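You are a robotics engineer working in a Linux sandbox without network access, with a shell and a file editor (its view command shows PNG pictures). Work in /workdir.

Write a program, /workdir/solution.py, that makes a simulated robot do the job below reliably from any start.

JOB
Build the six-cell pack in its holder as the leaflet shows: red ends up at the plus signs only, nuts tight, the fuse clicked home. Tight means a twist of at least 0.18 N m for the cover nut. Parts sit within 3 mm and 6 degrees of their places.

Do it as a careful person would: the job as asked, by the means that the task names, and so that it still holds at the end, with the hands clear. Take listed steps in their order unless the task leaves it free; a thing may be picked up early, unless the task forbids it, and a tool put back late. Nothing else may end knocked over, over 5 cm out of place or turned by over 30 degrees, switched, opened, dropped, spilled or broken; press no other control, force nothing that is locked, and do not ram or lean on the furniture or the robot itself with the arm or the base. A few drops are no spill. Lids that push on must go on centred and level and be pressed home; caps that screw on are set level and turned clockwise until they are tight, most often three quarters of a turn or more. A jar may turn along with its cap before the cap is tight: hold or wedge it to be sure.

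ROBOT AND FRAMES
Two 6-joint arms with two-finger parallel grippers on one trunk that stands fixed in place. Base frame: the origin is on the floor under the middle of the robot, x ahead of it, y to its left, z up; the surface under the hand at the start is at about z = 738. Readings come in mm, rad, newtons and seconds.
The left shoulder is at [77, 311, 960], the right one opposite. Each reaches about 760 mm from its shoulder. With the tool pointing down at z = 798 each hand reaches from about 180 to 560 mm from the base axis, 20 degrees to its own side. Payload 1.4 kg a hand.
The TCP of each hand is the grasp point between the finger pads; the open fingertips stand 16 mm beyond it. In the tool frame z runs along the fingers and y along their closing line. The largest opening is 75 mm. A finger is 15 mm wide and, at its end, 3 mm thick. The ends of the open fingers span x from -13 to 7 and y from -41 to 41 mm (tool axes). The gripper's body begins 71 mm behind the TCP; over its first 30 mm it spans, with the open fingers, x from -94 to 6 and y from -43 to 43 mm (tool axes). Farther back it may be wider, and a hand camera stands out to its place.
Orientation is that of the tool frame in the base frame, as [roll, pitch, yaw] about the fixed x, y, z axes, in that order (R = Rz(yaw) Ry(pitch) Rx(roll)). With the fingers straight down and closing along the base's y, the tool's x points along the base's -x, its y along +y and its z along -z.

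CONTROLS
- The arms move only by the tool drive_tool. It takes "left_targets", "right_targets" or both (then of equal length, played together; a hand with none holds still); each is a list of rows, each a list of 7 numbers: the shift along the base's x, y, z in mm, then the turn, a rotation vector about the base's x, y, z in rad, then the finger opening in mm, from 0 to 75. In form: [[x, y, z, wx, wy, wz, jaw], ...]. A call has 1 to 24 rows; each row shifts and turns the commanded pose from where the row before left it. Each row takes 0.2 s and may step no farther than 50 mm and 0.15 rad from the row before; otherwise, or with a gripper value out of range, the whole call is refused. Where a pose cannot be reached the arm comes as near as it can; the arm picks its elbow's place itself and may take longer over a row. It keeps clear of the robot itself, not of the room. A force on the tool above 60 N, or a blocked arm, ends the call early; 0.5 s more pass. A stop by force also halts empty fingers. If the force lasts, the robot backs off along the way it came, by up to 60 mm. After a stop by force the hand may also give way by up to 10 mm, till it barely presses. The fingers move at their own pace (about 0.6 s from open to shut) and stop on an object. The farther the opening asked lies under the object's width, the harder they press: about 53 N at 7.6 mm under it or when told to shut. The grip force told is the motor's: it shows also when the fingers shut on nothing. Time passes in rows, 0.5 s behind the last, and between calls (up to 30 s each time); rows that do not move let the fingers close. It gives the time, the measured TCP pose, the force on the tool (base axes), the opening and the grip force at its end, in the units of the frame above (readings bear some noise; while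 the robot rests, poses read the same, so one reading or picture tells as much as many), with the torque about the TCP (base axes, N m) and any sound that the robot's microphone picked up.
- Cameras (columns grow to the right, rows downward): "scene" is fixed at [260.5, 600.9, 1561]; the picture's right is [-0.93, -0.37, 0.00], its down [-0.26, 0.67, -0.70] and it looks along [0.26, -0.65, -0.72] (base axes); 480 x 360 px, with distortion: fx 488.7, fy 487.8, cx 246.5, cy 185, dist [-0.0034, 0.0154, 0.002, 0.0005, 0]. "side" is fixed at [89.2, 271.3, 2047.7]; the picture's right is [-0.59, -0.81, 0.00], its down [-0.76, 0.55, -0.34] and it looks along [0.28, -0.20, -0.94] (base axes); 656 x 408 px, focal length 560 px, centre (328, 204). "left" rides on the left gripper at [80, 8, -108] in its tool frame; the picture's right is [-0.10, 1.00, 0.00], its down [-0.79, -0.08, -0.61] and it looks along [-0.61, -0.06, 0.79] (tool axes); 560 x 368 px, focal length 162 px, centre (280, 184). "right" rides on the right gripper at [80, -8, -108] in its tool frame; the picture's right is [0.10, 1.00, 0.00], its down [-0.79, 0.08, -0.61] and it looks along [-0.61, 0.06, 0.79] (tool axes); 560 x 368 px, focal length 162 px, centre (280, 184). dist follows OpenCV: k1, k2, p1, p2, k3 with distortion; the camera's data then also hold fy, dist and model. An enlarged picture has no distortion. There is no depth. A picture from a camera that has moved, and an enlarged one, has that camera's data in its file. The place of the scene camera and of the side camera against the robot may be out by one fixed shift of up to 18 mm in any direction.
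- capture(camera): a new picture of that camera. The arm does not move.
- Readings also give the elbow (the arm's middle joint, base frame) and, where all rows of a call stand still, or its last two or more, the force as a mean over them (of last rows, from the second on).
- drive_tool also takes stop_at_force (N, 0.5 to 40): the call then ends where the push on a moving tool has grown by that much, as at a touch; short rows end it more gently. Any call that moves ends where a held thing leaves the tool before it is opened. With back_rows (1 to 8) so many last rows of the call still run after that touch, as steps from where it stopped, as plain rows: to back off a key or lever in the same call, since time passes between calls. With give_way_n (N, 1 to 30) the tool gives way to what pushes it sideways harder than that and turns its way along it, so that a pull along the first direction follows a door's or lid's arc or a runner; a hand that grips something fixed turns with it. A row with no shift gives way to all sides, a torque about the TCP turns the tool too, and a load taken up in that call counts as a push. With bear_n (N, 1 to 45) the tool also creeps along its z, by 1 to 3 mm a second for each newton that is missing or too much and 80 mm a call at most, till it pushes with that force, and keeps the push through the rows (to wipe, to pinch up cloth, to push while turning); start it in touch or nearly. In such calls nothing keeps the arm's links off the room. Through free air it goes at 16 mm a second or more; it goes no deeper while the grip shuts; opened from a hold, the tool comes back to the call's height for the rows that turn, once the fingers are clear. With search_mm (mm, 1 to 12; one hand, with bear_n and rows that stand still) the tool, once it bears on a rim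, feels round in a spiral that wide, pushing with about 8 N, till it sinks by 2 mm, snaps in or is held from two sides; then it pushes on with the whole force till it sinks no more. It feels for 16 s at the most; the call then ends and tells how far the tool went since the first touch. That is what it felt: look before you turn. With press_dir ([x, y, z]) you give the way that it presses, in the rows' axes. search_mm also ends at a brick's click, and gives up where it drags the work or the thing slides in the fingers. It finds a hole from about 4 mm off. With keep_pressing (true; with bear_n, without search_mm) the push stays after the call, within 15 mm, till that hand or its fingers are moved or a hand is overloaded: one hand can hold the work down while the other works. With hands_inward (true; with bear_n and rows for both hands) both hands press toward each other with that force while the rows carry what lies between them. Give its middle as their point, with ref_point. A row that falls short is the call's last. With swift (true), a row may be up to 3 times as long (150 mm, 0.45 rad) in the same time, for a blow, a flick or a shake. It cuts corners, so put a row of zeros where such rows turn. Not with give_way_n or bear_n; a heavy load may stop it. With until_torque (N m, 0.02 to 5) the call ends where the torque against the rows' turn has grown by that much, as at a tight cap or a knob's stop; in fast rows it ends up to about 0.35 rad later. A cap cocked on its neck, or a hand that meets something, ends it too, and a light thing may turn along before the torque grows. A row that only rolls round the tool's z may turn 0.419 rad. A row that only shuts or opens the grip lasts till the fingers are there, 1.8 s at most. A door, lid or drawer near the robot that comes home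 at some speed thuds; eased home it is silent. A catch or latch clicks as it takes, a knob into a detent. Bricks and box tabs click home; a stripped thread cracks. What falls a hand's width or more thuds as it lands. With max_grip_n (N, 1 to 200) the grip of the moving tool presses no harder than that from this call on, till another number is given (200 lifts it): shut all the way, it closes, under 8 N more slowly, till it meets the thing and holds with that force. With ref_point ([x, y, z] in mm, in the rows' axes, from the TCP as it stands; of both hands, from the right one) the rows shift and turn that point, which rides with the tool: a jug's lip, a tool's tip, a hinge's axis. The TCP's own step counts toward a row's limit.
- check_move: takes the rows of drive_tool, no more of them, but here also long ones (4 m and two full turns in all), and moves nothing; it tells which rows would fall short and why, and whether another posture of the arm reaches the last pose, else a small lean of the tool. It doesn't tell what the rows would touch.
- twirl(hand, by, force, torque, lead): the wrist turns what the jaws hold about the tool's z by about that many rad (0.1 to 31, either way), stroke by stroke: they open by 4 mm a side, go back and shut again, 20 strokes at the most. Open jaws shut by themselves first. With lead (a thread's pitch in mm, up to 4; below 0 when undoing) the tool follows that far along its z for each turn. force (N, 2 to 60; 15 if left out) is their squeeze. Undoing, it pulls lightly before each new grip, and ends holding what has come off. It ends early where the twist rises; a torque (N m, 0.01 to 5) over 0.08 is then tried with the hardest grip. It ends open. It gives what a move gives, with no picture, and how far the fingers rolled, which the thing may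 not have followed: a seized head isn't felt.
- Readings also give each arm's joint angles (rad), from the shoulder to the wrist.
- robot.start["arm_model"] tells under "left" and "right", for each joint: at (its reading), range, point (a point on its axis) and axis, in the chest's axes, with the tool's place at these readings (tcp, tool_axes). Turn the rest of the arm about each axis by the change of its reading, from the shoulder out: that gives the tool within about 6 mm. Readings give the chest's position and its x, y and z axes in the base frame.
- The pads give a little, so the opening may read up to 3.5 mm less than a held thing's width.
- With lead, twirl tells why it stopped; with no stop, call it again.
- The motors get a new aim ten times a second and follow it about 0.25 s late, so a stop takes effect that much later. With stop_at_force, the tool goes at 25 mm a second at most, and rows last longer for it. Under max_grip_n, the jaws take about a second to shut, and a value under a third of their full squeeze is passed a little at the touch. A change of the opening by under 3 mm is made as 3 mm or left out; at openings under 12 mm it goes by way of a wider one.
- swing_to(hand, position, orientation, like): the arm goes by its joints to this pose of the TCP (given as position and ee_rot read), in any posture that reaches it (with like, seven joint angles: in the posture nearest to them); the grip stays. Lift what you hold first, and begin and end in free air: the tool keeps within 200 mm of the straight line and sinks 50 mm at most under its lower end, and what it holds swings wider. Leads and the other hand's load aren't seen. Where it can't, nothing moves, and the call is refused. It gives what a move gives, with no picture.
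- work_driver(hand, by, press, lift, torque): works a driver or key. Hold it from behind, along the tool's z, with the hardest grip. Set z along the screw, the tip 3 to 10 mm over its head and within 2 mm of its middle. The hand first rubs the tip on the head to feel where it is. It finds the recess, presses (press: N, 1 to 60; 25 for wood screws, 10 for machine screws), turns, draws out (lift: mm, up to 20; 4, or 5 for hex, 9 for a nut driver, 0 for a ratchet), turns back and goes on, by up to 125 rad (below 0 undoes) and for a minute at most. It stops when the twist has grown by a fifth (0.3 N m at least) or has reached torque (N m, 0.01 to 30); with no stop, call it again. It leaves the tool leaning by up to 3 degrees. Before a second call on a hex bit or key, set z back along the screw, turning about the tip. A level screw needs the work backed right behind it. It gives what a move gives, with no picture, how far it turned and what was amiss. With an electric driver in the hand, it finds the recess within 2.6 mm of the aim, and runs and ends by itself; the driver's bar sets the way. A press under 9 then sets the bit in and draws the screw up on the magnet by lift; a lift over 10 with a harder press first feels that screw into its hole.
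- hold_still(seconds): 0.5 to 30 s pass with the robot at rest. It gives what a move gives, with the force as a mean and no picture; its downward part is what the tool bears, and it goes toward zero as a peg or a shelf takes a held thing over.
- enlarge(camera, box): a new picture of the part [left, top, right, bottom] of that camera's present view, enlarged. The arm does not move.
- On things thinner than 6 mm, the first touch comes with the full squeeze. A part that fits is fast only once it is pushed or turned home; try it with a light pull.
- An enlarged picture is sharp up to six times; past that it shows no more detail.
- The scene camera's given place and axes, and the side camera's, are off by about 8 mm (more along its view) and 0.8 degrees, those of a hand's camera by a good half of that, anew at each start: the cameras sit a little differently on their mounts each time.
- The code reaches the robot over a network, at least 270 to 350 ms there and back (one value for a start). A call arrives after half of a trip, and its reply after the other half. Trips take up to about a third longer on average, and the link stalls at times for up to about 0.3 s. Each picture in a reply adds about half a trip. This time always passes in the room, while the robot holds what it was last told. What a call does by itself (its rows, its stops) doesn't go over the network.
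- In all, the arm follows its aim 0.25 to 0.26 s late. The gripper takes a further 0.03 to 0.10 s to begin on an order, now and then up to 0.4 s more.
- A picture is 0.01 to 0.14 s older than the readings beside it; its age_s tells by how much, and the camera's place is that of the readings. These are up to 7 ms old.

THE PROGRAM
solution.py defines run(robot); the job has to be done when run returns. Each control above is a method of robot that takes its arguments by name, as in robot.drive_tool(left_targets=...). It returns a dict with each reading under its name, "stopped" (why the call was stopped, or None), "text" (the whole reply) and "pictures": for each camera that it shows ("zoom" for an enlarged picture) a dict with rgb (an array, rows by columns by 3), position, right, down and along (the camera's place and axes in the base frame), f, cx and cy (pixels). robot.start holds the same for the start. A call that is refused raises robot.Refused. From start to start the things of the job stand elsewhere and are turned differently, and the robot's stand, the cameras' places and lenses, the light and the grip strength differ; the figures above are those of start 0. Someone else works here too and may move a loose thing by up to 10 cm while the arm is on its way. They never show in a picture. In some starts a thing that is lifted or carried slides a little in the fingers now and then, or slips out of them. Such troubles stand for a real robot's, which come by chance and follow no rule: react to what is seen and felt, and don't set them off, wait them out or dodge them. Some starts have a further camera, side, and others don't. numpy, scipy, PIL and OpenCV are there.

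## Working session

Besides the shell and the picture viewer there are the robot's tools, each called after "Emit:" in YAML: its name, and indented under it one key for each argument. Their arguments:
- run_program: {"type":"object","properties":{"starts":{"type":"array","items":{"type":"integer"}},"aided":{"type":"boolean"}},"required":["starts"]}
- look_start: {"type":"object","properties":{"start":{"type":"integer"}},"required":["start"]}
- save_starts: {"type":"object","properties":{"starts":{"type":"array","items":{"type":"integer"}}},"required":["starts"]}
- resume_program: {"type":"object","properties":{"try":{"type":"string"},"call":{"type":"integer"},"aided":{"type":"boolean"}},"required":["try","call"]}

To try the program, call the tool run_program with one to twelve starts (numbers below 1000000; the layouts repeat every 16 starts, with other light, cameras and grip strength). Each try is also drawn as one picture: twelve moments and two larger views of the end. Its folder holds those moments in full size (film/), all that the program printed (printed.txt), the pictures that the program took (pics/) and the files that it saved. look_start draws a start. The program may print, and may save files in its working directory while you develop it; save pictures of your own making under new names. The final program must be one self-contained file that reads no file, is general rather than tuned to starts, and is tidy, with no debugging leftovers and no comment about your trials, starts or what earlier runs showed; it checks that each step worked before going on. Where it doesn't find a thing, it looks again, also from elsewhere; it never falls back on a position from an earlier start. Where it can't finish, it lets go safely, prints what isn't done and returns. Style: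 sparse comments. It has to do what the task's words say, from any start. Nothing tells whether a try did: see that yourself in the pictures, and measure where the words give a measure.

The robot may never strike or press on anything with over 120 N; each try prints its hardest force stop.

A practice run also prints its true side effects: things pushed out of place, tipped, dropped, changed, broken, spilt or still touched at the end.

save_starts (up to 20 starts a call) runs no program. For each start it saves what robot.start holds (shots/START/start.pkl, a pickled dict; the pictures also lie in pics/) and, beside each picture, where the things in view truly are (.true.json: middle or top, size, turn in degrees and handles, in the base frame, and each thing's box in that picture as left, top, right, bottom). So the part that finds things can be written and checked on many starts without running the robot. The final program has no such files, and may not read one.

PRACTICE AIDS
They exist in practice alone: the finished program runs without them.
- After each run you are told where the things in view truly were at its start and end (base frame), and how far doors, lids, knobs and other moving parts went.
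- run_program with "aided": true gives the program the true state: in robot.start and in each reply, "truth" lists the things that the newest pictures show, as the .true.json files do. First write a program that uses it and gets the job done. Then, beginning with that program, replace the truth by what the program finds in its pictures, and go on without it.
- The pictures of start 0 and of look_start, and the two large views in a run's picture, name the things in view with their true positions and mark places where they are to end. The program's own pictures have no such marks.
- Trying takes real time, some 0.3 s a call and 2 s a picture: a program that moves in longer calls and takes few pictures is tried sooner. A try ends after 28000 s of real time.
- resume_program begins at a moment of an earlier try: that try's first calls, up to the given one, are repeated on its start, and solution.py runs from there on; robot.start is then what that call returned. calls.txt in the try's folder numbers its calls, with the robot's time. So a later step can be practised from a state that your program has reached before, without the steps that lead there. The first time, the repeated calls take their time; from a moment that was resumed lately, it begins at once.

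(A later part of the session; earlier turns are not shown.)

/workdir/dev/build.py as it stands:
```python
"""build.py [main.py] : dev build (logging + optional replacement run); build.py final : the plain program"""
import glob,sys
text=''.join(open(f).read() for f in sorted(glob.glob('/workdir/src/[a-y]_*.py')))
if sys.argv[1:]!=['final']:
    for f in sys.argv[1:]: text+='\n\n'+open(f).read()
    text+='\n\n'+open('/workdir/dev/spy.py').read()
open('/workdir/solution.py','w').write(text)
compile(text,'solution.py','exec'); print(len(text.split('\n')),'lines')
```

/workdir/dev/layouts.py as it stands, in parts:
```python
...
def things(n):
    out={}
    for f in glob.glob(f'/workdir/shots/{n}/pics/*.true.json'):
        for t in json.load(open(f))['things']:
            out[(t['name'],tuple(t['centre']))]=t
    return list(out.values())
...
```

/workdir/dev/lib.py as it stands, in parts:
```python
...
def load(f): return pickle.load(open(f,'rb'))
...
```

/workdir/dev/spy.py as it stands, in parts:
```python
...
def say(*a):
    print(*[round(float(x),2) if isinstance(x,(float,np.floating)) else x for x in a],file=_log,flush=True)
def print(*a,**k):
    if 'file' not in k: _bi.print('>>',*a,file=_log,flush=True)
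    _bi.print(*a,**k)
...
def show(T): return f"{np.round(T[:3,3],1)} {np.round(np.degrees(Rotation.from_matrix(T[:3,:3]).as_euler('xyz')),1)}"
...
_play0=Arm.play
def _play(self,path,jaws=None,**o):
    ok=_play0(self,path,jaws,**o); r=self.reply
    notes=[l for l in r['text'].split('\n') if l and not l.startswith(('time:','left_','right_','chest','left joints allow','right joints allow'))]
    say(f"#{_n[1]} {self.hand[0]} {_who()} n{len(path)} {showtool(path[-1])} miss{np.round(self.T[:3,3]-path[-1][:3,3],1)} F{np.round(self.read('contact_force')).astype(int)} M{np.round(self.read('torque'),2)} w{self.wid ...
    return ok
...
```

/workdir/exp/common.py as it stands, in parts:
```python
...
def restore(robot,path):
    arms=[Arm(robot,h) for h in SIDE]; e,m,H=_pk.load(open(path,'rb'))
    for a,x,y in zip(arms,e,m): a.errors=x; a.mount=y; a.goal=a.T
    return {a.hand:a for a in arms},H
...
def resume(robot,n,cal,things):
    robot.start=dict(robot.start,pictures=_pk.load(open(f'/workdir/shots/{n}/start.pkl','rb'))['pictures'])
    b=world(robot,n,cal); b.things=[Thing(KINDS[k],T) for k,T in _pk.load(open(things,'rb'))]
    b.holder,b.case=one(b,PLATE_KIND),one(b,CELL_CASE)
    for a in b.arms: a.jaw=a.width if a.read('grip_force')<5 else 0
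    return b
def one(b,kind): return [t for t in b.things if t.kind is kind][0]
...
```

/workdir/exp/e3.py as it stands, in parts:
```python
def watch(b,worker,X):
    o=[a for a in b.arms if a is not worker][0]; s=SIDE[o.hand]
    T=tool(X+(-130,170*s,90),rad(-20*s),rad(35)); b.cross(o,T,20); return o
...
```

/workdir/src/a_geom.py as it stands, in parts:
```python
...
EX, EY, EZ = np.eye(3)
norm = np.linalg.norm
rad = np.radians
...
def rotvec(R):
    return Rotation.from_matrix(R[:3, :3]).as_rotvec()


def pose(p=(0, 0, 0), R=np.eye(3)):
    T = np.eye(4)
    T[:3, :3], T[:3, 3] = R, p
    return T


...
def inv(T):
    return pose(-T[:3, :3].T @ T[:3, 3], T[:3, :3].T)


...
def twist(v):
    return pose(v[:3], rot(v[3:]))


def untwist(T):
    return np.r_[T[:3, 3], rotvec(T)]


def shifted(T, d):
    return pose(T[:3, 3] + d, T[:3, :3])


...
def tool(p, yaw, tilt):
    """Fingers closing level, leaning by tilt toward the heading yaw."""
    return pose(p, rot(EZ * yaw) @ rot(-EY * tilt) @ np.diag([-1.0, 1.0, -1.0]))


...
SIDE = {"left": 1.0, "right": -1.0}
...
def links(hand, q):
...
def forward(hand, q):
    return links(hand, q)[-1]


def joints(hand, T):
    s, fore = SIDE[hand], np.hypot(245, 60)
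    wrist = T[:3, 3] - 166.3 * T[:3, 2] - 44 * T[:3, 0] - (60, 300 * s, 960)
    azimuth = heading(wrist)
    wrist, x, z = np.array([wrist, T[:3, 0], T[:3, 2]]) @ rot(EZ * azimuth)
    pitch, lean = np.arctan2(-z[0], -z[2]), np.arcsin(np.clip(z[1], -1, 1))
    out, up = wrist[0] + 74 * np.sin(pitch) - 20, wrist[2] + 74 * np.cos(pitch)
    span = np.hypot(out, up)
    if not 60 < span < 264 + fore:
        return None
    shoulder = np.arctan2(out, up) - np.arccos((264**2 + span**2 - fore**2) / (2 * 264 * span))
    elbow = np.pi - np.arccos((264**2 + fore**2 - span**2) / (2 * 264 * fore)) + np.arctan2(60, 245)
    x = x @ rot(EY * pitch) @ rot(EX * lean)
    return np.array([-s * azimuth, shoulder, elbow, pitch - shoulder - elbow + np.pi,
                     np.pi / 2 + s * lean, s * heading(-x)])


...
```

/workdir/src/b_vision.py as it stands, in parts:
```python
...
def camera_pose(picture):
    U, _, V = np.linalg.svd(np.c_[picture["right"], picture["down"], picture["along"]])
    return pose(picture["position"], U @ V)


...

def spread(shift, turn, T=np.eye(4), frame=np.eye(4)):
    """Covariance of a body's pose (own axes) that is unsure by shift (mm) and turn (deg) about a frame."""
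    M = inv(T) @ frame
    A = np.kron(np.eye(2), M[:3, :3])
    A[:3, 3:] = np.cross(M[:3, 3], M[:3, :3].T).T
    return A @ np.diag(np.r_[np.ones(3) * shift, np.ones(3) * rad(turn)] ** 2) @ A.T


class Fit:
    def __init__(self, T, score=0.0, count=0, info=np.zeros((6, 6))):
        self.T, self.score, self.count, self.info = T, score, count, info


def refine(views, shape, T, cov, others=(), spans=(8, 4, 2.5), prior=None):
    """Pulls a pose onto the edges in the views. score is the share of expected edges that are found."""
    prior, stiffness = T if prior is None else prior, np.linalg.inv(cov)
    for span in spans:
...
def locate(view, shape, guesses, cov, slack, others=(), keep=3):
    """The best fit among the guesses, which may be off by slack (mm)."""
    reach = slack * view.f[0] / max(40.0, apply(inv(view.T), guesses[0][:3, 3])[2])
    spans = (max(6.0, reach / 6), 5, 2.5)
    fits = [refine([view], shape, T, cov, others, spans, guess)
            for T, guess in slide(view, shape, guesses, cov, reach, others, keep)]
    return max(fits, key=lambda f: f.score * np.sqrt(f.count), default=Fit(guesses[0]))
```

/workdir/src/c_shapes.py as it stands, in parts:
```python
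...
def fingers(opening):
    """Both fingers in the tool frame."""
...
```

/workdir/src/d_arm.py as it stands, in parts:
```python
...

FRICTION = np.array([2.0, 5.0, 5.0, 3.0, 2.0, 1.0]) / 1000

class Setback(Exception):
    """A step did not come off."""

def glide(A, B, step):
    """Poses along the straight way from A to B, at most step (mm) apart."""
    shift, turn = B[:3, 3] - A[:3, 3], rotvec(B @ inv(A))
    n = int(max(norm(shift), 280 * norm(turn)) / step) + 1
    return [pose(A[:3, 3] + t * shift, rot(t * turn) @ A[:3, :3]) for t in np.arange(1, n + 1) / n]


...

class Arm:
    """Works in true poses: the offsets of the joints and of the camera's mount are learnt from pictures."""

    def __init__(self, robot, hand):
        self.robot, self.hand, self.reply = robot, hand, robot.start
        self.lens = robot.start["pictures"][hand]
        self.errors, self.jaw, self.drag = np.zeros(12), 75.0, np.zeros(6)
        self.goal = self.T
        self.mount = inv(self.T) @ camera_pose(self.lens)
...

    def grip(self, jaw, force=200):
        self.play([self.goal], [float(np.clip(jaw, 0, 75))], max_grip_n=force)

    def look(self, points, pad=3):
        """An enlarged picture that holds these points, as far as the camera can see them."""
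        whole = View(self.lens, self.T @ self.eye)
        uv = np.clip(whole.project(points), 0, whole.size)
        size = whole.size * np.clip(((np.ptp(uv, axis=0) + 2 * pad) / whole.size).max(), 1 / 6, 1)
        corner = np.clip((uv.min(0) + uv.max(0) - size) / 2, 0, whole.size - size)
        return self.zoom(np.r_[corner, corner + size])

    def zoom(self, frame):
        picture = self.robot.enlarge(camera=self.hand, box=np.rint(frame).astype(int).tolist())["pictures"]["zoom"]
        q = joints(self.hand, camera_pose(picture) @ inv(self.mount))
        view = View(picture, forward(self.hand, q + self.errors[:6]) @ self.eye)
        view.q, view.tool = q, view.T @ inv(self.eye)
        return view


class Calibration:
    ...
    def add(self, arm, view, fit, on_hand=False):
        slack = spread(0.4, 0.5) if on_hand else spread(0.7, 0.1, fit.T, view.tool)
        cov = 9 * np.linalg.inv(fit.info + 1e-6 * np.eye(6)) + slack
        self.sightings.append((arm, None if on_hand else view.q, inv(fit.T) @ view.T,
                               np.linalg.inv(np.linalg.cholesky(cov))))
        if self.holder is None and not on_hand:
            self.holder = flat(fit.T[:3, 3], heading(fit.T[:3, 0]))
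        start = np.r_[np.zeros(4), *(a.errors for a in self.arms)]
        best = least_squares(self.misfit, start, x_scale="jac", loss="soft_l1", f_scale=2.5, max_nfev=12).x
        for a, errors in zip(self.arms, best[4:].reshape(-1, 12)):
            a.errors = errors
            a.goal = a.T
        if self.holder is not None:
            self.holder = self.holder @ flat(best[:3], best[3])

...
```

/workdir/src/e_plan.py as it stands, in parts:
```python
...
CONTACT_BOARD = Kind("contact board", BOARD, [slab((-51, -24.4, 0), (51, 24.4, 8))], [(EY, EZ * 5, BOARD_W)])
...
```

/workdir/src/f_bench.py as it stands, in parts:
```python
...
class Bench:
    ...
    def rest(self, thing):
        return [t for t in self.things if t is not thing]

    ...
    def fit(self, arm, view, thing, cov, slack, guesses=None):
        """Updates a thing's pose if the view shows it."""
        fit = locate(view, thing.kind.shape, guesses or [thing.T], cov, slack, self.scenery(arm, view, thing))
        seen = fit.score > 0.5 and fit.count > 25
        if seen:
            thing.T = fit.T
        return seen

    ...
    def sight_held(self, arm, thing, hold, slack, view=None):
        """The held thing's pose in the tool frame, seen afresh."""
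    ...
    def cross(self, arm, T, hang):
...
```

View /workdir/start0/pics/000_side.png

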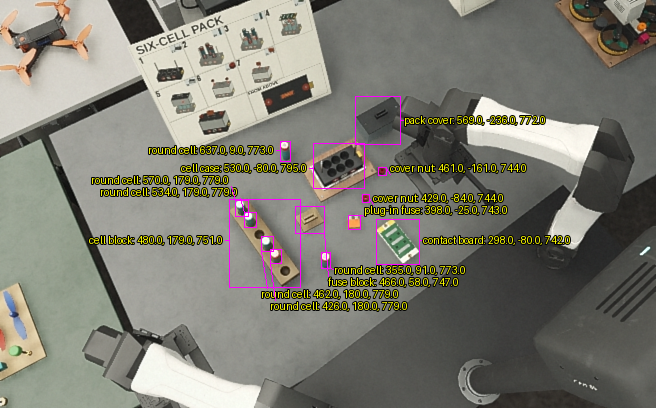

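```bash
cd /workdir && cat exp/e1.py exp/e2.py exp/e4.py exp/e5.py dev/fric.py dev/lib.py dev/feas.py; ls runs; python - <<'E'
import json,glob
out={}
for f in glob.glob('/workdir/shots/0/pics/*.true.json'):
    d=json.load(open(f))
    for t in d['things']: out[(t['name'],tuple(t['centre']))]=t
for t in out.values():
    if t['centre'][1]<600: print({k:v for k,v in t.items() if k!='box'})
E
```

```text
def run(robot):
    A,H=setup(robot); a=A['right']; z0=H[2,3]-PLATE; shape=HOLDER+CASE; rng=np.random.default_rng(0)
    T0=tool(H[:3,3]+(0,0,135),rad(10),rad(35)); travel(a,T0); a.trim(); out=[]
    for mode in range(3):
        for i in range(8):
            d=np.r_[rng.uniform(-1.5,1.5,2),0]; T=shifted(T0,d); q=joints(a.hand,T)
            dq=joints(a.hand,shifted(T,EZ*10))-q
            if mode==0: path=[shifted(T,EZ*8),shifted(T,EZ*4),T]
            if mode==1: e=dq*0.6+0.008*np.where(dq<-1e-5,-1,1); path=[forward(a.hand,q+e*k) for k in(1,1,0.6,0.3,0)]
            if mode==2: path=[forward(a.hand,q+0.012*k) for k in(1,1,-.7,-.7,.5,.5,-.35,-.35,.2,.2,-.1,0)]
            a.play(path); v=a.look(apply(H,corners_of(shape))); f=refine([v],shape,H,spread(3,1),own(a,v))
            tt=H@inv(f.T)@v.tool
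            out.append(np.r_[v.tool[:3,3]-T[:3,3],tt[:3,3]-T[:3,3],np.degrees(rotvec(tt@inv(T)))])
        o=np.array(out[-8:]); say('MODE',mode,'\n',o,'\n sd',o.std(0))
    # stiffness on the table
    a.grip(0); P=tool((430,-300,z0+45),0,rad(25)); travel(a,shifted(P,EZ*100)); a.move(P); a.trim()
    a.shift(-EZ*20,5)
    for i in range(10): a.shift(-EZ*2.5)
    for i in range(5): a.shift(EZ*5)
    a.move(P); a.trim(); say('touch')
    a.shift(-EZ*40,3,stop_at_force=8); a.shift(EZ*0); say('z',a.T[2,3]-z0)
    a.play([a.goal]*6,bear_n=15,press_dir=[0,0,-1]); say('z',a.T[2,3]-z0); a.shift(EZ*0)
    a.play([a.goal]*6,bear_n=35,press_dir=[0,0,-1]); say('z',a.T[2,3]-z0); a.shift(EZ*0)
    a.shift(EZ*10); a.shift(EZ*30)
    a.play([a.goal]*6,bear_n=3,press_dir=[0,0,-1]); say('z',a.T[2,3]-z0); a.shift(EZ*0)
    a.shift(EZ*100)
def run(robot):
    b=world(robot,0,'/workdir/runs/008_start0/cal.pkl')
    for (i,j),kind in [((0,1),PLUS),((-1,-1),PLUS),((1,-1),PLUS),((-1,1),MINUS),((1,1),MINUS),((0,-1),MINUS)]:
        rel=pose((i*PITCH,j*PITCH/2,CELL_SEAT)); goal=b.case.T@rel
        cands=[(p,t) for t in b.things if t.kind is kind and not hasattr(t,'done') for p in b.plans(t,[goal@S for S in kind.turns],15)[:1]]
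        plan,cell=max(cands,key=lambda c:c[0].ease); a=plan.arm; say('PLAN',a.hand,plan.ease,showtool(plan.start@plan.grasp),showtool(plan.goal@plan.grasp))
        hold=pick(b,cell,plan)
        G=plan.goal@inv(hold)
        b.travel(a,shifted(G,EZ*50),75)
        hold=servo(b,a,cell,hold,shifted(rel,EZ*40),2,1)
        hold=servo(b,a,cell,hold,shifted(rel,EZ*29))
        a.shift(-EZ*13,3); hold=servo(b,a,cell,hold,shifted(rel,EZ*16),9,1) if 0 else hold
        cell.T=a.T@hold; v=a.look(np.vstack([cell.corners,b.case.corners])); cell.T=v.tool@hold; b.fit(a,v,b.case,spread((4,4,2),(0.5,0.5,2)),3); hold=b.sight_held(a,cell,hold,2,v); say('   in',show(inv(b.case.T)@cell.T))
        a.grip(30); a.shift(EZ*35,10)
        cell.T=flat((b.case.T@rel)[:3,3]); v=a.look(np.vstack([cell.corners+EZ*15,b.case.corners]))
        b.fit(a,v,b.case,spread((4,4,2),(0.5,0.5,2)),3); cell.T=flat((b.case.T@rel)[:3,3]); b.fit(a,v,cell,spread((1,1,10),1.5),15); say('   seat',show(inv(b.case.T)@cell.T)); cell.done=True
    b.travel(a,PARK[a.hand])
    _pk.dump([(t.kind.name,t.T) for t in b.things],open('things.pkl','wb'))
def run(robot):
    a=Arm(robot,'right'); travel(Arm(robot,'left'),PARK['left']); travel(a,tool((520,-80,860),rad(20),rad(35)))
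    def go(rows):
        r=robot.drive_tool(right_targets=[list(map(float,x))+[0,0,0,75] for x in rows]); return np.array(r['right_position'])
    def series(name,rowsets):
        p=go([(0,0,0)]); out=[]
        for rows in rowsets:
            n=go(rows); out.append(n-p-np.sum(rows,0)); p=n
        out=np.array(out); say(name,'sd',out.std(0),'\n',np.cumsum(out,0).T.round(1))
    series('zero',[[(0,0,0)]]*5)
    series('tiny',[[(0.02,0,0)]]*14)
    series('x0.5',[[(0.5,0,0)]]*16)
    series('x-0.5 +still',[[(-0.5,0,0)]+[(0,0,0)]*4]*16)
    series('y0.5',[[(0,0.5,0)]]*16)
    series('z-2',[[(0,0,-2)]]*14)
    series('z+2 slow',[[(0,0,0.25)]*8]*14)
    series('loop',[[(0,0,8),(0,0,-4),(0,0,-4)]]*14)
    series('loop fast',[[(0,0,8),(0,0,-8)]]*14)
def run(robot):
    global FRICTION
    FRICTION=FRICTION*0
    A,H=restore(robot,'/workdir/runs/008_start0/cal.pkl'); a=A['right']; z0=H[2,3]-PLATE; rng=np.random.default_rng(0); travel(A['left'],PARK['left']); a.jaw=0
    for yaw,tilt in ((0,40),(60,30)):
        P=tool((420,-340,z0+16),rad(yaw),rad(tilt)); travel(a,shifted(P,EZ*120)); a.move(shifted(P,EZ*10)); a.move(P); q0=joints(a.hand,P); L=links(a.hand,q0)
        ax=np.array([L[j][:3,:3]@x for j,x in enumerate([EZ,EY,EY,EY,-EX,-EZ])]); p=np.array([l[:3,3] for l in L]); J=np.cross(ax,p[6]-p[:6])/1000
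        for F in [(0,0,-4),(0,0,-8),(0,0,-14),(4,0,-14),(-4,0,-14),(0,4,-14),(0,-4,-14),(0,0,-20),(5,5,-20),(-5,-5,-20),(0,0,-10),(0,0,-3)]:
            a.move(forward(a.hand,q0+J@F/np.array([80,80,80,10,10,10])),8); say(F,showtool(a.T))
        a.move(shifted(P,EZ*120))
from lib import *
from plot import plot
def jac(hand,q):
    L=links(hand,q); s=SIDE[hand]; ax=np.array([L[j][:3,:3]@a for j,a in enumerate([-s*EZ,EY,EY,EY,s*EX,s*EZ])]); p=np.array([l[:3,3] for l in L])
    return np.vstack([np.cross(ax,p[6]-p[:6]).T/1000,ax.T])
R='/workdir/runs/007_start3/'; data=load(R+'data.pkl'); o=load('/workdir/out/steps.pkl'); ims=[]
for h in SIDE:
    tau=[]
    for hh,qc,k in data:
        if hh!=h: continue
        d=load(R+f's{k:03d}.pkl')['read']; tau.append(jac(h,qc).T@np.r_[d[h+'_contact_force'],d[h+'_torque']])
    tau=np.array(tau); r=o[h]; e=r[:,:6]-r[:,6:12]; col=[]
    for j in range(6):
        A=np.c_[e[:,j],np.ones(len(e))]; c=np.linalg.lstsq(A,tau[:,j],rcond=None)[0]; print(h,j,'kp',c,'res',(tau[:,j]-A@c).std().round(3),'tau sd',tau[:,j].std().round(3))
        kp=[80,80,80,10,10,10][j]
        col.append(plot([1000*(e[:,j]-e[:,j].mean()),-1000*(tau[:,j]-tau[:,j].mean())/kp,300*(r[:,j]-r[:,j].mean())],700,140,f'{h}{j}'))
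    ims.append(np.vstack(col))
cv2.imwrite('/workdir/out/a.png',np.hstack(ims))
import glob, pickle, json, sys, os, time
for _f in sorted(glob.glob('/workdir/src/[a-y]_*.py')):
    exec(compile(open(_f).read(), _f, 'exec'))
np.set_printoptions(precision=2, suppress=True, linewidth=200)
from tile import tile
def load(f): return pickle.load(open(f,'rb'))
def campose(p):
    U,_,V=np.linalg.svd(np.c_[p['right'],p['down'],p['along']]); return pose(p['position'],U@V)
def overlay(view, items, k=2, others=(), img=None):
    im=cv2.resize(view.rgb[:,:,::-1],None,fx=k,fy=k,interpolation=cv2.INTER_CUBIC) if img is None else img
    for shape,T in items:
        o=Outline(view,shape,T,others)
        if not len(o.uv): continue
        off,w=o.candidates(view,2.5); good=((abs(off)<1)&(w>0.3)).any(1)
        for uv,g in zip(o.uv,good):
            cv2.circle(im,tuple(int(round(16*((c+0.5)*k-0.5))) for c in uv),16,(0,255,0) if g else (255,0,255),-1,cv2.LINE_AA,4)
    return im
def bundle(make, dims, items, fixed=(), rounds=3, cov=None, wprior=0.05):
    """items: list of [view, T, others]; adjusts dims jointly with the poses"""
    names=[n for n in dims if n not in fixed]
    for it in range(rounds):
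        shape=make(**dims); H=np.eye(len(names))*wprior; g=np.zeros(len(names)); shapes={}
        for n in names:
            for e in (0.002,-0.002):
                s=make(**{**dims,n:dims[n]+e})
                if len(next(shape_edges(s,np.array([100.,50,100]))))==len(next(shape_edges(shape,np.array([100.,50,100])))): shapes[n]=(s,e); break
        sc=[]
        for item in items:
            view,T,others=item[:3]; c=item[3] if len(item)>3 else spread(20,10)
            f=refine([view],shape,T,c,others,(4,2.5)); item[1]=T=f.T; sc.append(f.score)
            o=Outline(view,shape,T,others); sp=5 if it<rounds-2 else 3
            off,w=o.candidates(view,sp); wd=2.5 if it<rounds-2 else 1.0
            w=w/(1+(off/wd)**2)**2; b=w.argmax(1); r=np.arange(len(b)); off=off[r,b]; w=w[r,b]
            J=np.einsum('nk,nkj->nj',o.normal,pixel_slopes(view,T,o.points)); eye=apply(inv(T),view.T[:3,3])
            D=np.array([((view.project(apply(T,next(shape_edges(shapes[n][0],eye))[o.index]))-o.uv)*o.normal).sum(1)/shapes[n][1] for n in names]).T
            A=J.T@(J*w[:,None])+np.linalg.inv(c); B=J.T@(D*w[:,None]); Ai=np.linalg.inv(A)
            H+=D.T@(D*w[:,None])-B.T@Ai@B; g+=D.T@(w*off)-B.T@Ai@(J.T@(w*off))
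        d=np.linalg.solve(H,g)
        for n,x in zip(names,d): dims[n]+=x
        print('round',it,'score',np.mean(sc).round(3),'step',abs(d).max().round(3))
    print({n:(round(float(dims[n]),2),round(float(s),2)) for n,s in zip(names,np.sqrt(np.diag(np.linalg.inv(H))))})
    return dims
from lib import *
import pickle as _pk
exec(open('/workdir/exp/common.py').read()); src=open('/workdir/dev/spy.py').read(); exec(src[src.index('def show('):src.index('class _Robot')])
class R: start=load('/workdir/shots/0/start.pkl')
def txt(p): return 'NONE' if p is None else f"{p.arm.hand[0]} {p.ease:.2f} w{p.width:.0f} {showtool(p.start@p.grasp)} -> {showtool(p.goal@p.grasp)}"
for n in map(int,sys.argv[1:]):
    b=Bench(R); Hs=[]
    b.things=true_things(None,n,lambda H:(Hs.append(H),H)[1]); H=Hs[0]; b.table=H[2,3]-PLATE; b.things+=[Thing(PLATE_KIND,H),Thing(CELL_CASE,H)]; done=[]
    print('LAYOUT',n,H[:3,3])
    for kind,p in [(PLUS,(0,12.25,4)),(PLUS,(-24.5,-12.25,4)),(PLUS,(24.5,-12.25,4)),(MINUS,(-24.5,12.25,4)),(MINUS,(24.5,12.25,4)),(MINUS,(0,-12.25,4)),(CONTACT_BOARD,(0,0,74.4)),(PACK_COVER,(0,0,DECK)),(THUMB_NUT,(46,0,87)),(THUMB_NUT,(-46,0,87)),(PLUG_FUSE,(0,0,98.5))]:
        t0=time.time(); goals=[H@pose(p)@S for S in kind.turns]; c=[t for t in b.things if t.kind is kind and t not in done]
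        E={id(t):b.endings(t,goals,16 if kind in(PLUS,MINUS) else 0) for t in c}
        opts=[(b.join(t,E[id(t)],b.starts(t)),t) for t in c]; plan,t=max(opts,key=lambda o:o[0].ease if o[0] else -1); s=txt(plan)
        if plan is None or plan.ease<0.7:
            st=b.stopover(t,E[id(t)]); s+=' | via '+txt(st)
            if st: t.T=st.goal; s+=' | '+txt(b.join(t,E[id(t)],b.starts(t)))
        print(' ',kind.name[:8],s,'%.0fs'%(time.time()-t0)); t.T=goals[0]; done.append(t)
002_start0
003_start0
004_start0
005_start0
006_start0
007_start3
008_start0
009_start0
010_start0
011_start0
012_start0
013_start0
014_start0
{'name': 'round cell', 'centre': [355.0, 91.0, 773.0], 'size': [21.0, 21.0, 70.0], 'yaw': 73.0, 'tilt': 0, 'foot_top_z': [738.0, 808.0]}
{'name': 'round cell', 'centre': [462.0, 180.0, 779.0], 'size': [21.0, 21.0, 70.0], 'yaw': 180.0, 'tilt': 180, 'foot_top_z': [744.0, 814.0]}
{'name': 'round cell', 'centre': [426.0, 180.0, 779.0], 'size': [21.0, 21.0, 70.0], 'yaw': 180.0, 'tilt': 0, 'foot_top_z': [744.0, 814.0]}
{'name': 'round cell', 'centre': [534.0, 179.0, 779.0], 'size': [21.0, 21.0, 70.0], 'yaw': 180.0, 'tilt': 180, 'foot_top_z': [744.0, 814.0]}
{'name': 'round cell', 'centre': [637.0, 9.0, 773.0], 'size': [21.0, 21.0, 70.0], 'yaw': -22.0, 'tilt': 0, 'foot_top_z': [738.0, 808.0]}
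{'name': 'round cell', 'centre': [570.0, 179.0, 779.0], 'size': [21.0, 21.0, 70.0], 'yaw': 180.0, 'tilt': 180, 'foot_top_z': [744.0, 814.0]}
{'name': 'contact board', 'centre': [298.0, -80.0, 742.0], 'size': [102.0, 49.0, 8.0], 'yaw': 0.0, 'tilt': 0, 'foot_top_z': [738.0, 746.0]}
{'name': 'pack cover', 'centre': [569.0, -236.0, 772.0], 'size': [110.0, 58.0, 67.0], 'yaw': 86.0, 'tilt': 0, 'foot_top_z': [738.0, 805.0]}
{'name': 'cover nut', 'centre': [429.0, -84.0, 744.0], 'size': [18.0, 18.0, 12.0], 'yaw': 43.0, 'tilt': 0, 'foot_top_z': [738.0, 750.0]}
{'name': 'cover nut', 'centre': [461.0, -161.0, 744.0], 'size': [18.0, 18.0, 12.0], 'yaw': 156.0, 'tilt': 0, 'foot_top_z': [738.0, 750.0]}
{'name': 'plug-in fuse', 'centre': [398.0, -25.0, 743.0], 'size': [29.0, 9.0, 32.0], 'yaw': -121.0, 'tilt': 90, 'foot_top_z': [738.0, 747.0]}
{'name': 'cell case', 'centre': [530.0, -80.0, 795.0], 'size': [119.0, 60.0, 95.0], 'yaw': -97.0, 'tilt': 0, 'foot_top_z': [747.0, 843.0]}
{'name': 'fuse block', 'centre': [466.0, 58.0, 747.0], 'size': [56.0, 46.0, 18.0], 'yaw': -97.0, 'tilt': 0, 'foot_top_z': [738.0, 756.0]}
{'name': 'cell block', 'centre': [480.0, 179.0, 751.0], 'size': [224.0, 52.0, 26.0], 'yaw': 0.0, 'tilt': 0, 'foot_top_z': [738.0, 764.0]}
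```

```bash
cd /workdir && python - <<'E'
import re
p='src/a_geom.py'; s=open(p).read()
s=s.replace('''def joints(hand, T):''','''def levers(hand, q):
    """Takes a force and torque at the tool (N, N m) to the torques in the joints."""
    frames, s = np.array(links(hand, q)), SIDE[hand]
    axes = np.einsum("nij,nj->ni", frames[:6, :3, :3], (-s * EZ, EY, EY, EY, s * EX, s * EZ))
    return np.c_[np.cross(axes, frames[6, :3, 3] - frames[:6, :3, 3]) / 1000, axes]


def joints(hand, T):''')
open(p,'w').write(s)
p='src/d_arm.py'; s=open(p).read()
s=s.replace('FRICTION = np.array([2.0, 5.0, 5.0, 3.0, 2.0, 1.0]) / 1000','STIFFNESS = np.array([80.0, 80.0, 80.0, 10.0, 10.0, 10.0])\nNO_LOAD = np.zeros(6)')
a=s.index('class Arm:'); b=s.index('    def grip(self')
s=s[:a]+'''def wrench(force, arm=(0, 0, 0), torque=(0, 0, 0)):
    """A load for the tool to exert: a force that acts at arm (mm) from it, and a torque."""
    return np.r_[force, np.cross(arm, force) / 1000 + torque]


class Arm:
    """Works in true poses: the offsets of the joints and of the camera's mount are learnt from pictures.

    The joints are springs, so a load is exerted by aiming each of them that much beyond the goal.
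    """

    def __init__(self, robot, hand):
        self.robot, self.hand, self.reply = robot, hand, robot.start
        self.lens = robot.start["pictures"][hand]
        self.errors, self.jaw = np.zeros(12), 75.0
        self.relax()
        self.mount = inv(self.T) @ camera_pose(self.lens)

    def read(self, name):
        return np.array(self.reply[f"{self.hand}_{name}"], float)

    @property
    def reading(self):
        return pose(self.read("position"), Rotation.from_euler("xyz", self.read("ee_rot")).as_matrix())

    @property
    def T(self):
        return forward(self.hand, joints(self.hand, self.reading) + self.errors[:6])

    @property
    def eye(self):
        """The camera in the tool frame."""
        return self.mount @ twist(self.errors[6:])

    @property
    def width(self):
        return float(self.read("width"))

    def relax(self):
        self.aim, self.goal, self.sag, self.load = self.reading, self.T, np.zeros(6), NO_LOAD

    def play(self, path, jaws=None, loads=None, **options):
        """Drives through the poses, with an opening and a load for each. False if the call was stopped."""
        rows, aim = [], self.aim
        for T, jaw, load in zip(path, jaws or [self.jaw] * len(path), loads or [self.load] * len(path)):
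            q = joints(self.hand, T)
            if q is None:
                raise Setback("out of reach")
            for step in glide(aim, forward(self.hand, q - self.errors[:6] + self.sag + levers(self.hand, q) @ load / STIFFNESS), 41):
                rows.append([*(step[:3, 3] - aim[:3, 3]), *rotvec(step @ inv(aim)), jaw])
                aim = step
        for i in range(0, len(rows), 24):
            self.reply = self.robot.drive_tool(**{f"{self.hand}_targets": np.array(rows[i:i + 24]).tolist()}, **options)
            self.jaw = rows[i:i + 24][-1][6]
            if self.reply["stopped"]:
                self.relax()
                return False
        self.aim, self.goal, self.load = aim, T, load
        return True

    def move(self, T, step=20, load=None, rows=1, **options):
        """Straight to a pose, the load changing evenly on the way."""
        path = glide(self.goal, T, step, rows)
        loads = np.linspace(self.load, self.load if load is None else load, len(path) + 1)[1:]
        return self.play(path, loads=list(loads), **options)

    def shift(self, d, step=20, **options):
        return self.move(shifted(self.goal, d), step, **options)

    def settle(self):
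        """Takes the place where the tool has come to rest as its goal."""
        self.sag = self.sag + joints(self.hand, self.goal) - joints(self.hand, self.T)
        self.goal = self.T

    def trim(self, within=1.5, tries=3):
        """Takes up what the soft joints leave between the tool and its goal."""
        goal = self.goal
        for _ in range(tries):
            miss = untwist(inv(goal) @ self.T)
            if max(norm(miss[:3]), 100 * norm(miss[3:])) < within:
                break
            self.settle()
            self.move(goal)

'''+s[b:]
s=s.replace('''def glide(A, B, step):''','def glide(A, B, step, least=1):').replace("n = int(max(norm(shift), 280 * norm(turn)) / step) + 1","n = max(least, int(max(norm(shift), 280 * norm(turn)) / step) + 1)")
s=s.replace('''            a.errors = errors
            a.goal = a.T
''','''            a.goal = forward(a.hand, joints(a.hand, a.goal) + (errors - a.errors)[:6])
            a.errors = errors
''')
open(p,'w').write(s)
p='dev/spy.py'; s=open(p).read()
s=s.replace('''def _play(self,path,jaws=None,**o):
    ok=_play0(self,path,jaws,**o); r=self.reply''','''def _play(self,path,jaws=None,loads=None,**o):
    ok=_play0(self,path,jaws,loads,**o); r=self.reply
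    if abs(self.load).max()>0: o=dict(o,load=self.load)''')
open(p,'w').write(s)
E
sed -i 's/a.mount=y; a.goal=a.T/a.mount=y; a.relax()/' exp/common.py
tail -30 runs/012_start0/log.txt | cut -c1-220; ls runs/012_start0/v
```

```text
  @3 fit<spy_on CASE s0.92 n474 [524.8 -70.8 740.9] [ -0.5   0.2 -96.5] moved[-0.7  2.2 -3. ] 0.1s
  @3 fit<spy_on BOARD s0.57 n383 [523.9 -71.7 853.2] [ -1.1  -0.8 -96.2] moved[-0.3 -0.5 -0.7] 0.1s
   SPY hover True True [  0.6  -1.8 112.3] [-0.5 -1.   0.3]
#4 r run<run n1 [526.2 -74.5 866.1] y-96 t-20 miss[-0.3 -1.6 -2.1] F[2 0 1] M[-0.04  0.03  0.  ] w48.0/53 
  @5 fit<spy_on CASE s0.92 n467 [524.9 -70.9 740.8] [ -0.5   0.2 -96.6] moved[-0.6  2.1 -3.1] 0.1s
  @5 fit<spy_on BOARD s0.55 n402 [526.  -73.6 842.4] [ -0.8   0.1 -97.2] moved[ 0.2 -1.2 -1.1] 0.1s
   SPY hover True True [  2.2   0.4 101.5] [-0.2 -0.1 -0.6]
#6 r run<run n1 [525.6 -73.9 861.4] y-96 t-20 miss[-0.3  0.5 -0.5] F[ 1 -1  1] M[-0.04  0.04  0.04] w48.0/53 
  @7 fit<spy_on CASE s0.91 n454 [525.  -71.  740.8] [ -0.5   0.2 -96.6] moved[-0.5  1.9 -3.1] 0.1s
  @7 fit<spy_on BOARD s0.60 n464 [527.8 -73.9 838.8] [ -0.4   0.3 -95.9] moved[ 2.5 -4.1 -1.6] 0.1s
   SPY hover True True [ 2.3  2.2 98.1] [0.1 0.1 0.7]
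#8 r run<run n1 [523.4 -70.8 861.9] y-97 t-20 miss[-0.6 -0.  -3.6] F[ 6  1 -1] M[-0.05  0.02  0.03] w48.0/53 
  @9 fit<spy_on CASE s0.89 n432 [524.8 -70.8 740.9] [ -0.6   0.2 -96.6] moved[-0.7  2.1 -3. ] 0.1s
  @9 fit<spy_on BOARD s0.57 n450 [524.  -70.1 835.8] [ -0.7   0.3 -96.7] moved[ 1.3 -3.1 -2.1] 0.1s
   SPY hover True True [-0.9 -1.9 94.9] [-0.1  0.2 -0.1]
#10 r run<run n1 [524.6 -71.9 862.4] y-97 t-20 miss[2.1 0.2 2.6] F[-3  0 -1] M[0.01 0.   0.  ] w48.0/53 
  @11 fit<spy_on CASE s0.90 n461 [524.9 -70.9 740.8] [ -0.5   0.2 -96.6] moved[-0.5  2.1 -3.1] 0.1s
  @11 fit<spy_on BOARD s0.53 n368 [527.3 -69.3 843.9] [ -0.5   0.3 -97.1] moved[ 0.5 -1.3 -0.6] 0.1s
   SPY hover True True [ -2.3   1.2 103.1] [ 0.   0.1 -0.5]
MARK
#12 r run<run n4 [524.6 -71.9 855.4] y-97 t-20 miss[1.4 0.  2.3] F[0 0 1] M[-0.02  0.01 -0.02] w48.0/52 
  @13 fit<spy_on CASE s0.90 n437 [524.9 -70.8 740.8] [ -0.6   0.2 -96.6] moved[-0.6  2.1 -3.1] 0.1s
  @13 fit<spy_on BOARD s0.55 n433 [526.7 -69.8 835.9] [ -0.3   0.3 -96.7] moved[ 0.7 -1.8 -1.4] 0.1s
   SPY down True True [-1.5  0.8 95.1] [ 0.3  0.1 -0.1]
#14 r run<run n3 [524.6 -71.9 855.4] y-97 t-20 miss[ 0.4 -0.9  3.3] F[3 1 6] M[-0.3   0.02  0.05] w48.0/53 {'bear_n': 4, 'search_mm': 3, 'press_dir': [0, 0, -1]} the right tool went since the first touch: [-0.7, 0.0, 3.0
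  @15 fit<spy_on CASE s0.89 n436 [525.2 -70.5 740.7] [ -0.5   0.2 -96.4] moved[-0.2  2.5 -3.2] 0.1s
  @15 fit<spy_on BOARD s0.54 n410 [527.6 -68.3 839. ] [  4.3   4.1 -95.7] moved[ 0.9 -0.6  0.6] 0.1s
   SPY searched True True [-2.8  1.1 98.3] [4.9 3.9 0.8]
  @16 fit<sight_held BOARD s0.91 n620 [526.9 -69.6 841.5] [  4.3   3.6 -96.2] moved[ 0.  -0.1 -0.2] 0.2s
calls 16 real 47.2 cpu 2.73
0001.fits
0001.pkl
0001.png
0003.fits
0003.pkl
0003.png
0005.fits
0005.pkl
0005.png
0007.fits
0007.pkl
0007.png
0009.fits
0009.pkl
0009.png
0011.fits
0011.pkl
0011.png
0013.fits
0013.pkl
0013.png
0015.fits
0015.pkl
0015.png
0016.fits
0016.pkl
0016.png
```

```bash
cd /workdir && python - <<'E'
p='src/b_vision.py'; s=open(p).read()
a=s.index('def spread('); b=s.index('class Fit')
s=s[:a]+'''def carried(cov, T, frame):
    """Covariance of a body's pose (own axes) that rides on a frame whose pose has covariance cov."""
    M = inv(T) @ frame
    A = np.kron(np.eye(2), M[:3, :3])
    A[:3, 3:] = np.cross(M[:3, 3], M[:3, :3].T).T
    return A @ cov @ A.T


def spread(shift, turn, T=np.eye(4), frame=np.eye(4)):
    """The same for a frame that is unsure by shift (mm) and turn (deg)."""
    return carried(np.diag(np.r_[np.ones(3) * shift, np.ones(3) * rad(turn)] ** 2), T, frame)


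def blend(estimates):
    """The likeliest pose, given several (pose, covariance) estimates of it."""
    origin = estimates[0][0]
    weights = [np.linalg.inv(cov) for _, cov in estimates]
    pulls = [W @ untwist(inv(origin) @ T) for W, (T, _) in zip(weights, estimates)]
    return origin @ twist(np.linalg.solve(sum(weights), sum(pulls)))


'''+s[b:]
s=s.replace('''        self.T, self.score, self.count, self.info = T, score, count, info
''','''        self.T, self.score, self.count, self.info = T, score, count, info

    @property
    def cov(self):
        return 9 * np.linalg.inv(self.info + 1e-4 * np.eye(6))
''')
open(p,'w').write(s)
p='src/d_arm.py'; s=open(p).read()
s=s.replace('''        cov = 9 * np.linalg.inv(fit.info + 1e-6 * np.eye(6)) + slack
''','').replace("np.linalg.cholesky(cov)","np.linalg.cholesky(fit.cov + slack)")
s=s.replace("view.q, view.tool = q, view.T @ inv(self.eye)","view.arm, view.q, view.tool = self, q, view.T @ inv(self.eye)")
open(p,'w').write(s)
E
cat > exp/e6.py <<'E'
def scen(b,view,thing,D,tool_of):
    near=[(t.kind.shape,D@t.T,0.0) for t in b.rest(thing) if norm(t.T[:2,3]-thing.T[:2,3])<150]
    hands=[(fingers(round(a.width,1)),view.tool if a is view.arm else D@tool_of,1.5) for a in {view.arm,b.worker}]
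    return hands+near
def gauge(b,a,thing,base,eyes,slack=3):
    b.worker=a
    thing.T=a.drift@a.T@a.hold; est=[(thing.T,spread(3,0.5))]
    for e in eyes:
        v=e.look(np.vstack([thing.corners,base.corners]),4); D=inv(e.drift)
        an=locate(v,base.kind.shape,[D@base.T],spread(3,0.4),slack,scen(b,v,base,D,thing.T@inv(a.hold)))
        ok=an.score>0.5 and an.count>40
        if ok: D=an.T@inv(base.T)
        own=e is a
        f=locate(v,thing.kind.shape,[v.tool@a.hold if own else D@thing.T],spread(3,2),slack,scen(b,v,thing,D,thing.T@inv(a.hold)))
        if f.score>0.45 and own: a.hold=inv(v.tool)@f.T; est[0]=(a.drift@f.T,est[0][1])
        if f.score>0.45 and ok:
            est.append((inv(D)@f.T,f.cov+carried(an.cov,f.T,an.T)+spread(0.15,0.1))); say('     est',e.hand,show(inv(base.T)@est[-1][0]),np.sqrt(np.diag(est[-1][1]))[:3])
            if not own: e.drift=inv(D)
        thing.T=blend(est)
    a.drift=thing.T@inv(a.T@a.hold); rel=inv(base.T)@thing.T; say('   GAUGE',show(rel)); return rel
def run(robot):
    b=resume(robot,0,'/workdir/runs/008_start0/cal.pkl','/workdir/runs/010_start0/things.pkl')
    t=one(b,CONTACT_BOARD); a=b.arms[1]; t.T=b.case.T@pose((0,0,114.4)); a.hold=b.sight_held(a,t,inv(a.T)@t.T,5)
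    o=watch(b,a,b.case.T[:3,3]+EZ*90); a.drift=o.drift=np.eye(4); C=b.case.T
    rel=gauge(b,a,t,b.case,[a,o],8)
    for off in [(0,0),(1,0),(0,1),(-1.5,0),(0,-1.5)]:
        say('TRIAL',off); z=rel[2,3]; stuck=0
        for i in range(14):
            dz=-min(4,max(1.5,0.5*(rel[2,3]-96)))
            want=C@pose((*off,rel[2,3]+dz)); M=want@inv(t.T)
            a.move(M@a.goal,2); last=rel; rel=gauge(b,a,t,b.case,[a,o])
            if rel[2,3]<91: break
            stuck+=rel[2,3]<96 and last[2,3]-rel[2,3]<0.4
            if stuck>4: break
        say('RESULT',off,i,show(rel))
        a.shift(EZ*(106-rel[2,3]+1.5*stuck),3); rel=gauge(b,a,t,b.case,[a,o],5)
E
python dev/build.py exp/common.py exp/e6.py
```

```text
1098 lines
```

Emit:
resume_program:
  try: "011_start0"
  call: 205
  aided: true

```text
start 0: the program ran to its end; ended at 307 s after 1 calls; force stops 0; side effects: cp contacts is still touched; picture: runs/015_start0/film.png
truly, at the start (base frame, mm): round cell middle [355.0, 91.0, 773.0], turned 73.0 degrees; round cell middle [462.0, 180.0, 779.0], turned 180.0 degrees; round cell middle [426.0, 180.0, 779.0], turned 180.0 degrees; round cell middle [534.0, 179.0, 779.0], turned 180.0 degrees; round cell middle [637.0, 9.0, 773.0], turned -22.0 degrees; round cell middle [570.0, 179.0, 779.0], turned 180.0 degrees; contact board middle [298.0, -80.0, 742.0], turned 0.0 degrees; pack cover middle [569.0, -236.0, 772.0], turned 86.0 degrees; cover nut middle [429.0, -84.0, 744.0], turned 43.0 degrees; cover nut middle [461.0, -161.0, 744.0], turned 156.0 degrees; plug-in fuse middle [398.0, -25.0, 743.0], turned -121.0 degrees; cell case middle [530.0, -80.0, 795.0], turned -97.0 degrees; fuse block middle [466.0, 58.0, 747.0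], turned -97.0 degrees; cell block middle [480.0, 179.0, 751.0], turned 0.0 degrees
truly, at the end (base frame, mm): round cell middle [542.0, -77.0, 786.0], turned 38.0 degrees; round cell middle [539.0, -101.0, 786.0], turned 170.0 degrees; round cell middle [521.0, -50.0, 786.0], turned 162.0 degrees; round cell middle [545.0, -52.0, 786.0], turned 143.0 degrees; round cell middle [515.0, -99.0, 786.0], turned -21.0 degrees; round cell middle [518.0, -74.0, 786.0], turned 174.0 degrees; contact board middle [528.0, -75.0, 864.0], turned -96.0 degrees; pack cover middle [569.0, -236.0, 772.0], turned 86.0 degrees; cover nut middle [429.0, -84.0, 744.0], turned 43.0 degrees; cover nut middle [461.0, -161.0, 744.0], turned 156.0 degrees; plug-in fuse middle [398.0, -25.0, 743.0], turned -121.0 degrees; cell case middle [530.0, -80.0, 795.0], turned -97.0 degrees; fuse block middle [466.0, 58.0, 747.0], turned -97.0 degrees; cell block middle [473.0, 179.0, 751.0], turned 0.0 degrees; leaflet middle [851.0, -4.0, 871.0], turned -101.0 degrees
Traceback (most recent call last):
  File "solution.py", line 1094, in run
    try: _run0(_Robot(robot))
         ~~~~~^^^^^^^^^^^^^^^
  File "solution.py", line 1022, in run
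    o=watch(b,a,b.case.T[:3,3]+EZ*90); a.drift=o.drift=np.eye(4); C=b.case.T
      ^^^^^
NameError: name 'watch' is not defined. Did you mean: 'fetch'?
```

```bash
cd /workdir && head -3 exp/e3.py >> exp/common.py && python dev/build.py exp/common.py exp/e6.py
```

```text
1101 lines
```

Emit:
resume_program:
  try: "011_start0"
  call: 205
  aided: true

```text
start 0: the program ran to its end; ended at 476 s after 178 calls; force stops 0; side effects: cp contacts is still touched; picture: runs/016_start0/film.png
truly, at the start (base frame, mm): round cell middle [355.0, 91.0, 773.0], turned 73.0 degrees; round cell middle [462.0, 180.0, 779.0], turned 180.0 degrees; round cell middle [426.0, 180.0, 779.0], turned 180.0 degrees; round cell middle [534.0, 179.0, 779.0], turned 180.0 degrees; round cell middle [637.0, 9.0, 773.0], turned -22.0 degrees; round cell middle [570.0, 179.0, 779.0], turned 180.0 degrees; contact board middle [298.0, -80.0, 742.0], turned 0.0 degrees; pack cover middle [569.0, -236.0, 772.0], turned 86.0 degrees; cover nut middle [429.0, -84.0, 744.0], turned 43.0 degrees; cover nut middle [461.0, -161.0, 744.0], turned 156.0 degrees; plug-in fuse middle [398.0, -25.0, 743.0], turned -121.0 degrees; cell case middle [530.0, -80.0, 795.0], turned -97.0 degrees; fuse block middle [466.0, 58.0, 747.0], turned -97.0 degrees; cell block middle [480.0, 179.0, 751.0], turned 0.0 degrees
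truly, at the end (base frame, mm): round cell middle [542.0, -76.0, 786.0], turned 37.0 degrees; round cell middle [539.0, -101.0, 786.0], turned 170.0 degrees; round cell middle [521.0, -49.0, 786.0], turned 162.0 degrees; round cell middle [545.0, -52.0, 786.0], turned 143.0 degrees; round cell middle [515.0, -98.0, 786.0], turned -21.0 degrees; round cell middle [518.0, -74.0, 786.0], turned 174.0 degrees; contact board middle [523.0, -75.0, 855.0], turned -97.0 degrees; pack cover middle [569.0, -236.0, 772.0], turned 86.0 degrees; cover nut middle [429.0, -84.0, 744.0], turned 43.0 degrees; cover nut middle [461.0, -161.0, 744.0], turned 156.0 degrees; plug-in fuse middle [398.0, -25.0, 743.0], turned -121.0 degrees; cell case middle [529.0, -79.0, 795.0], turned -97.0 degrees; fuse block middle [466.0, 58.0, 747.0], turned -97.0 degrees; cell block middle [473.0, 179.0, 751.0], turned 0.0 degrees; leaflet middle [851.0, -4.0, 871.0], turned -101.0 degrees
```

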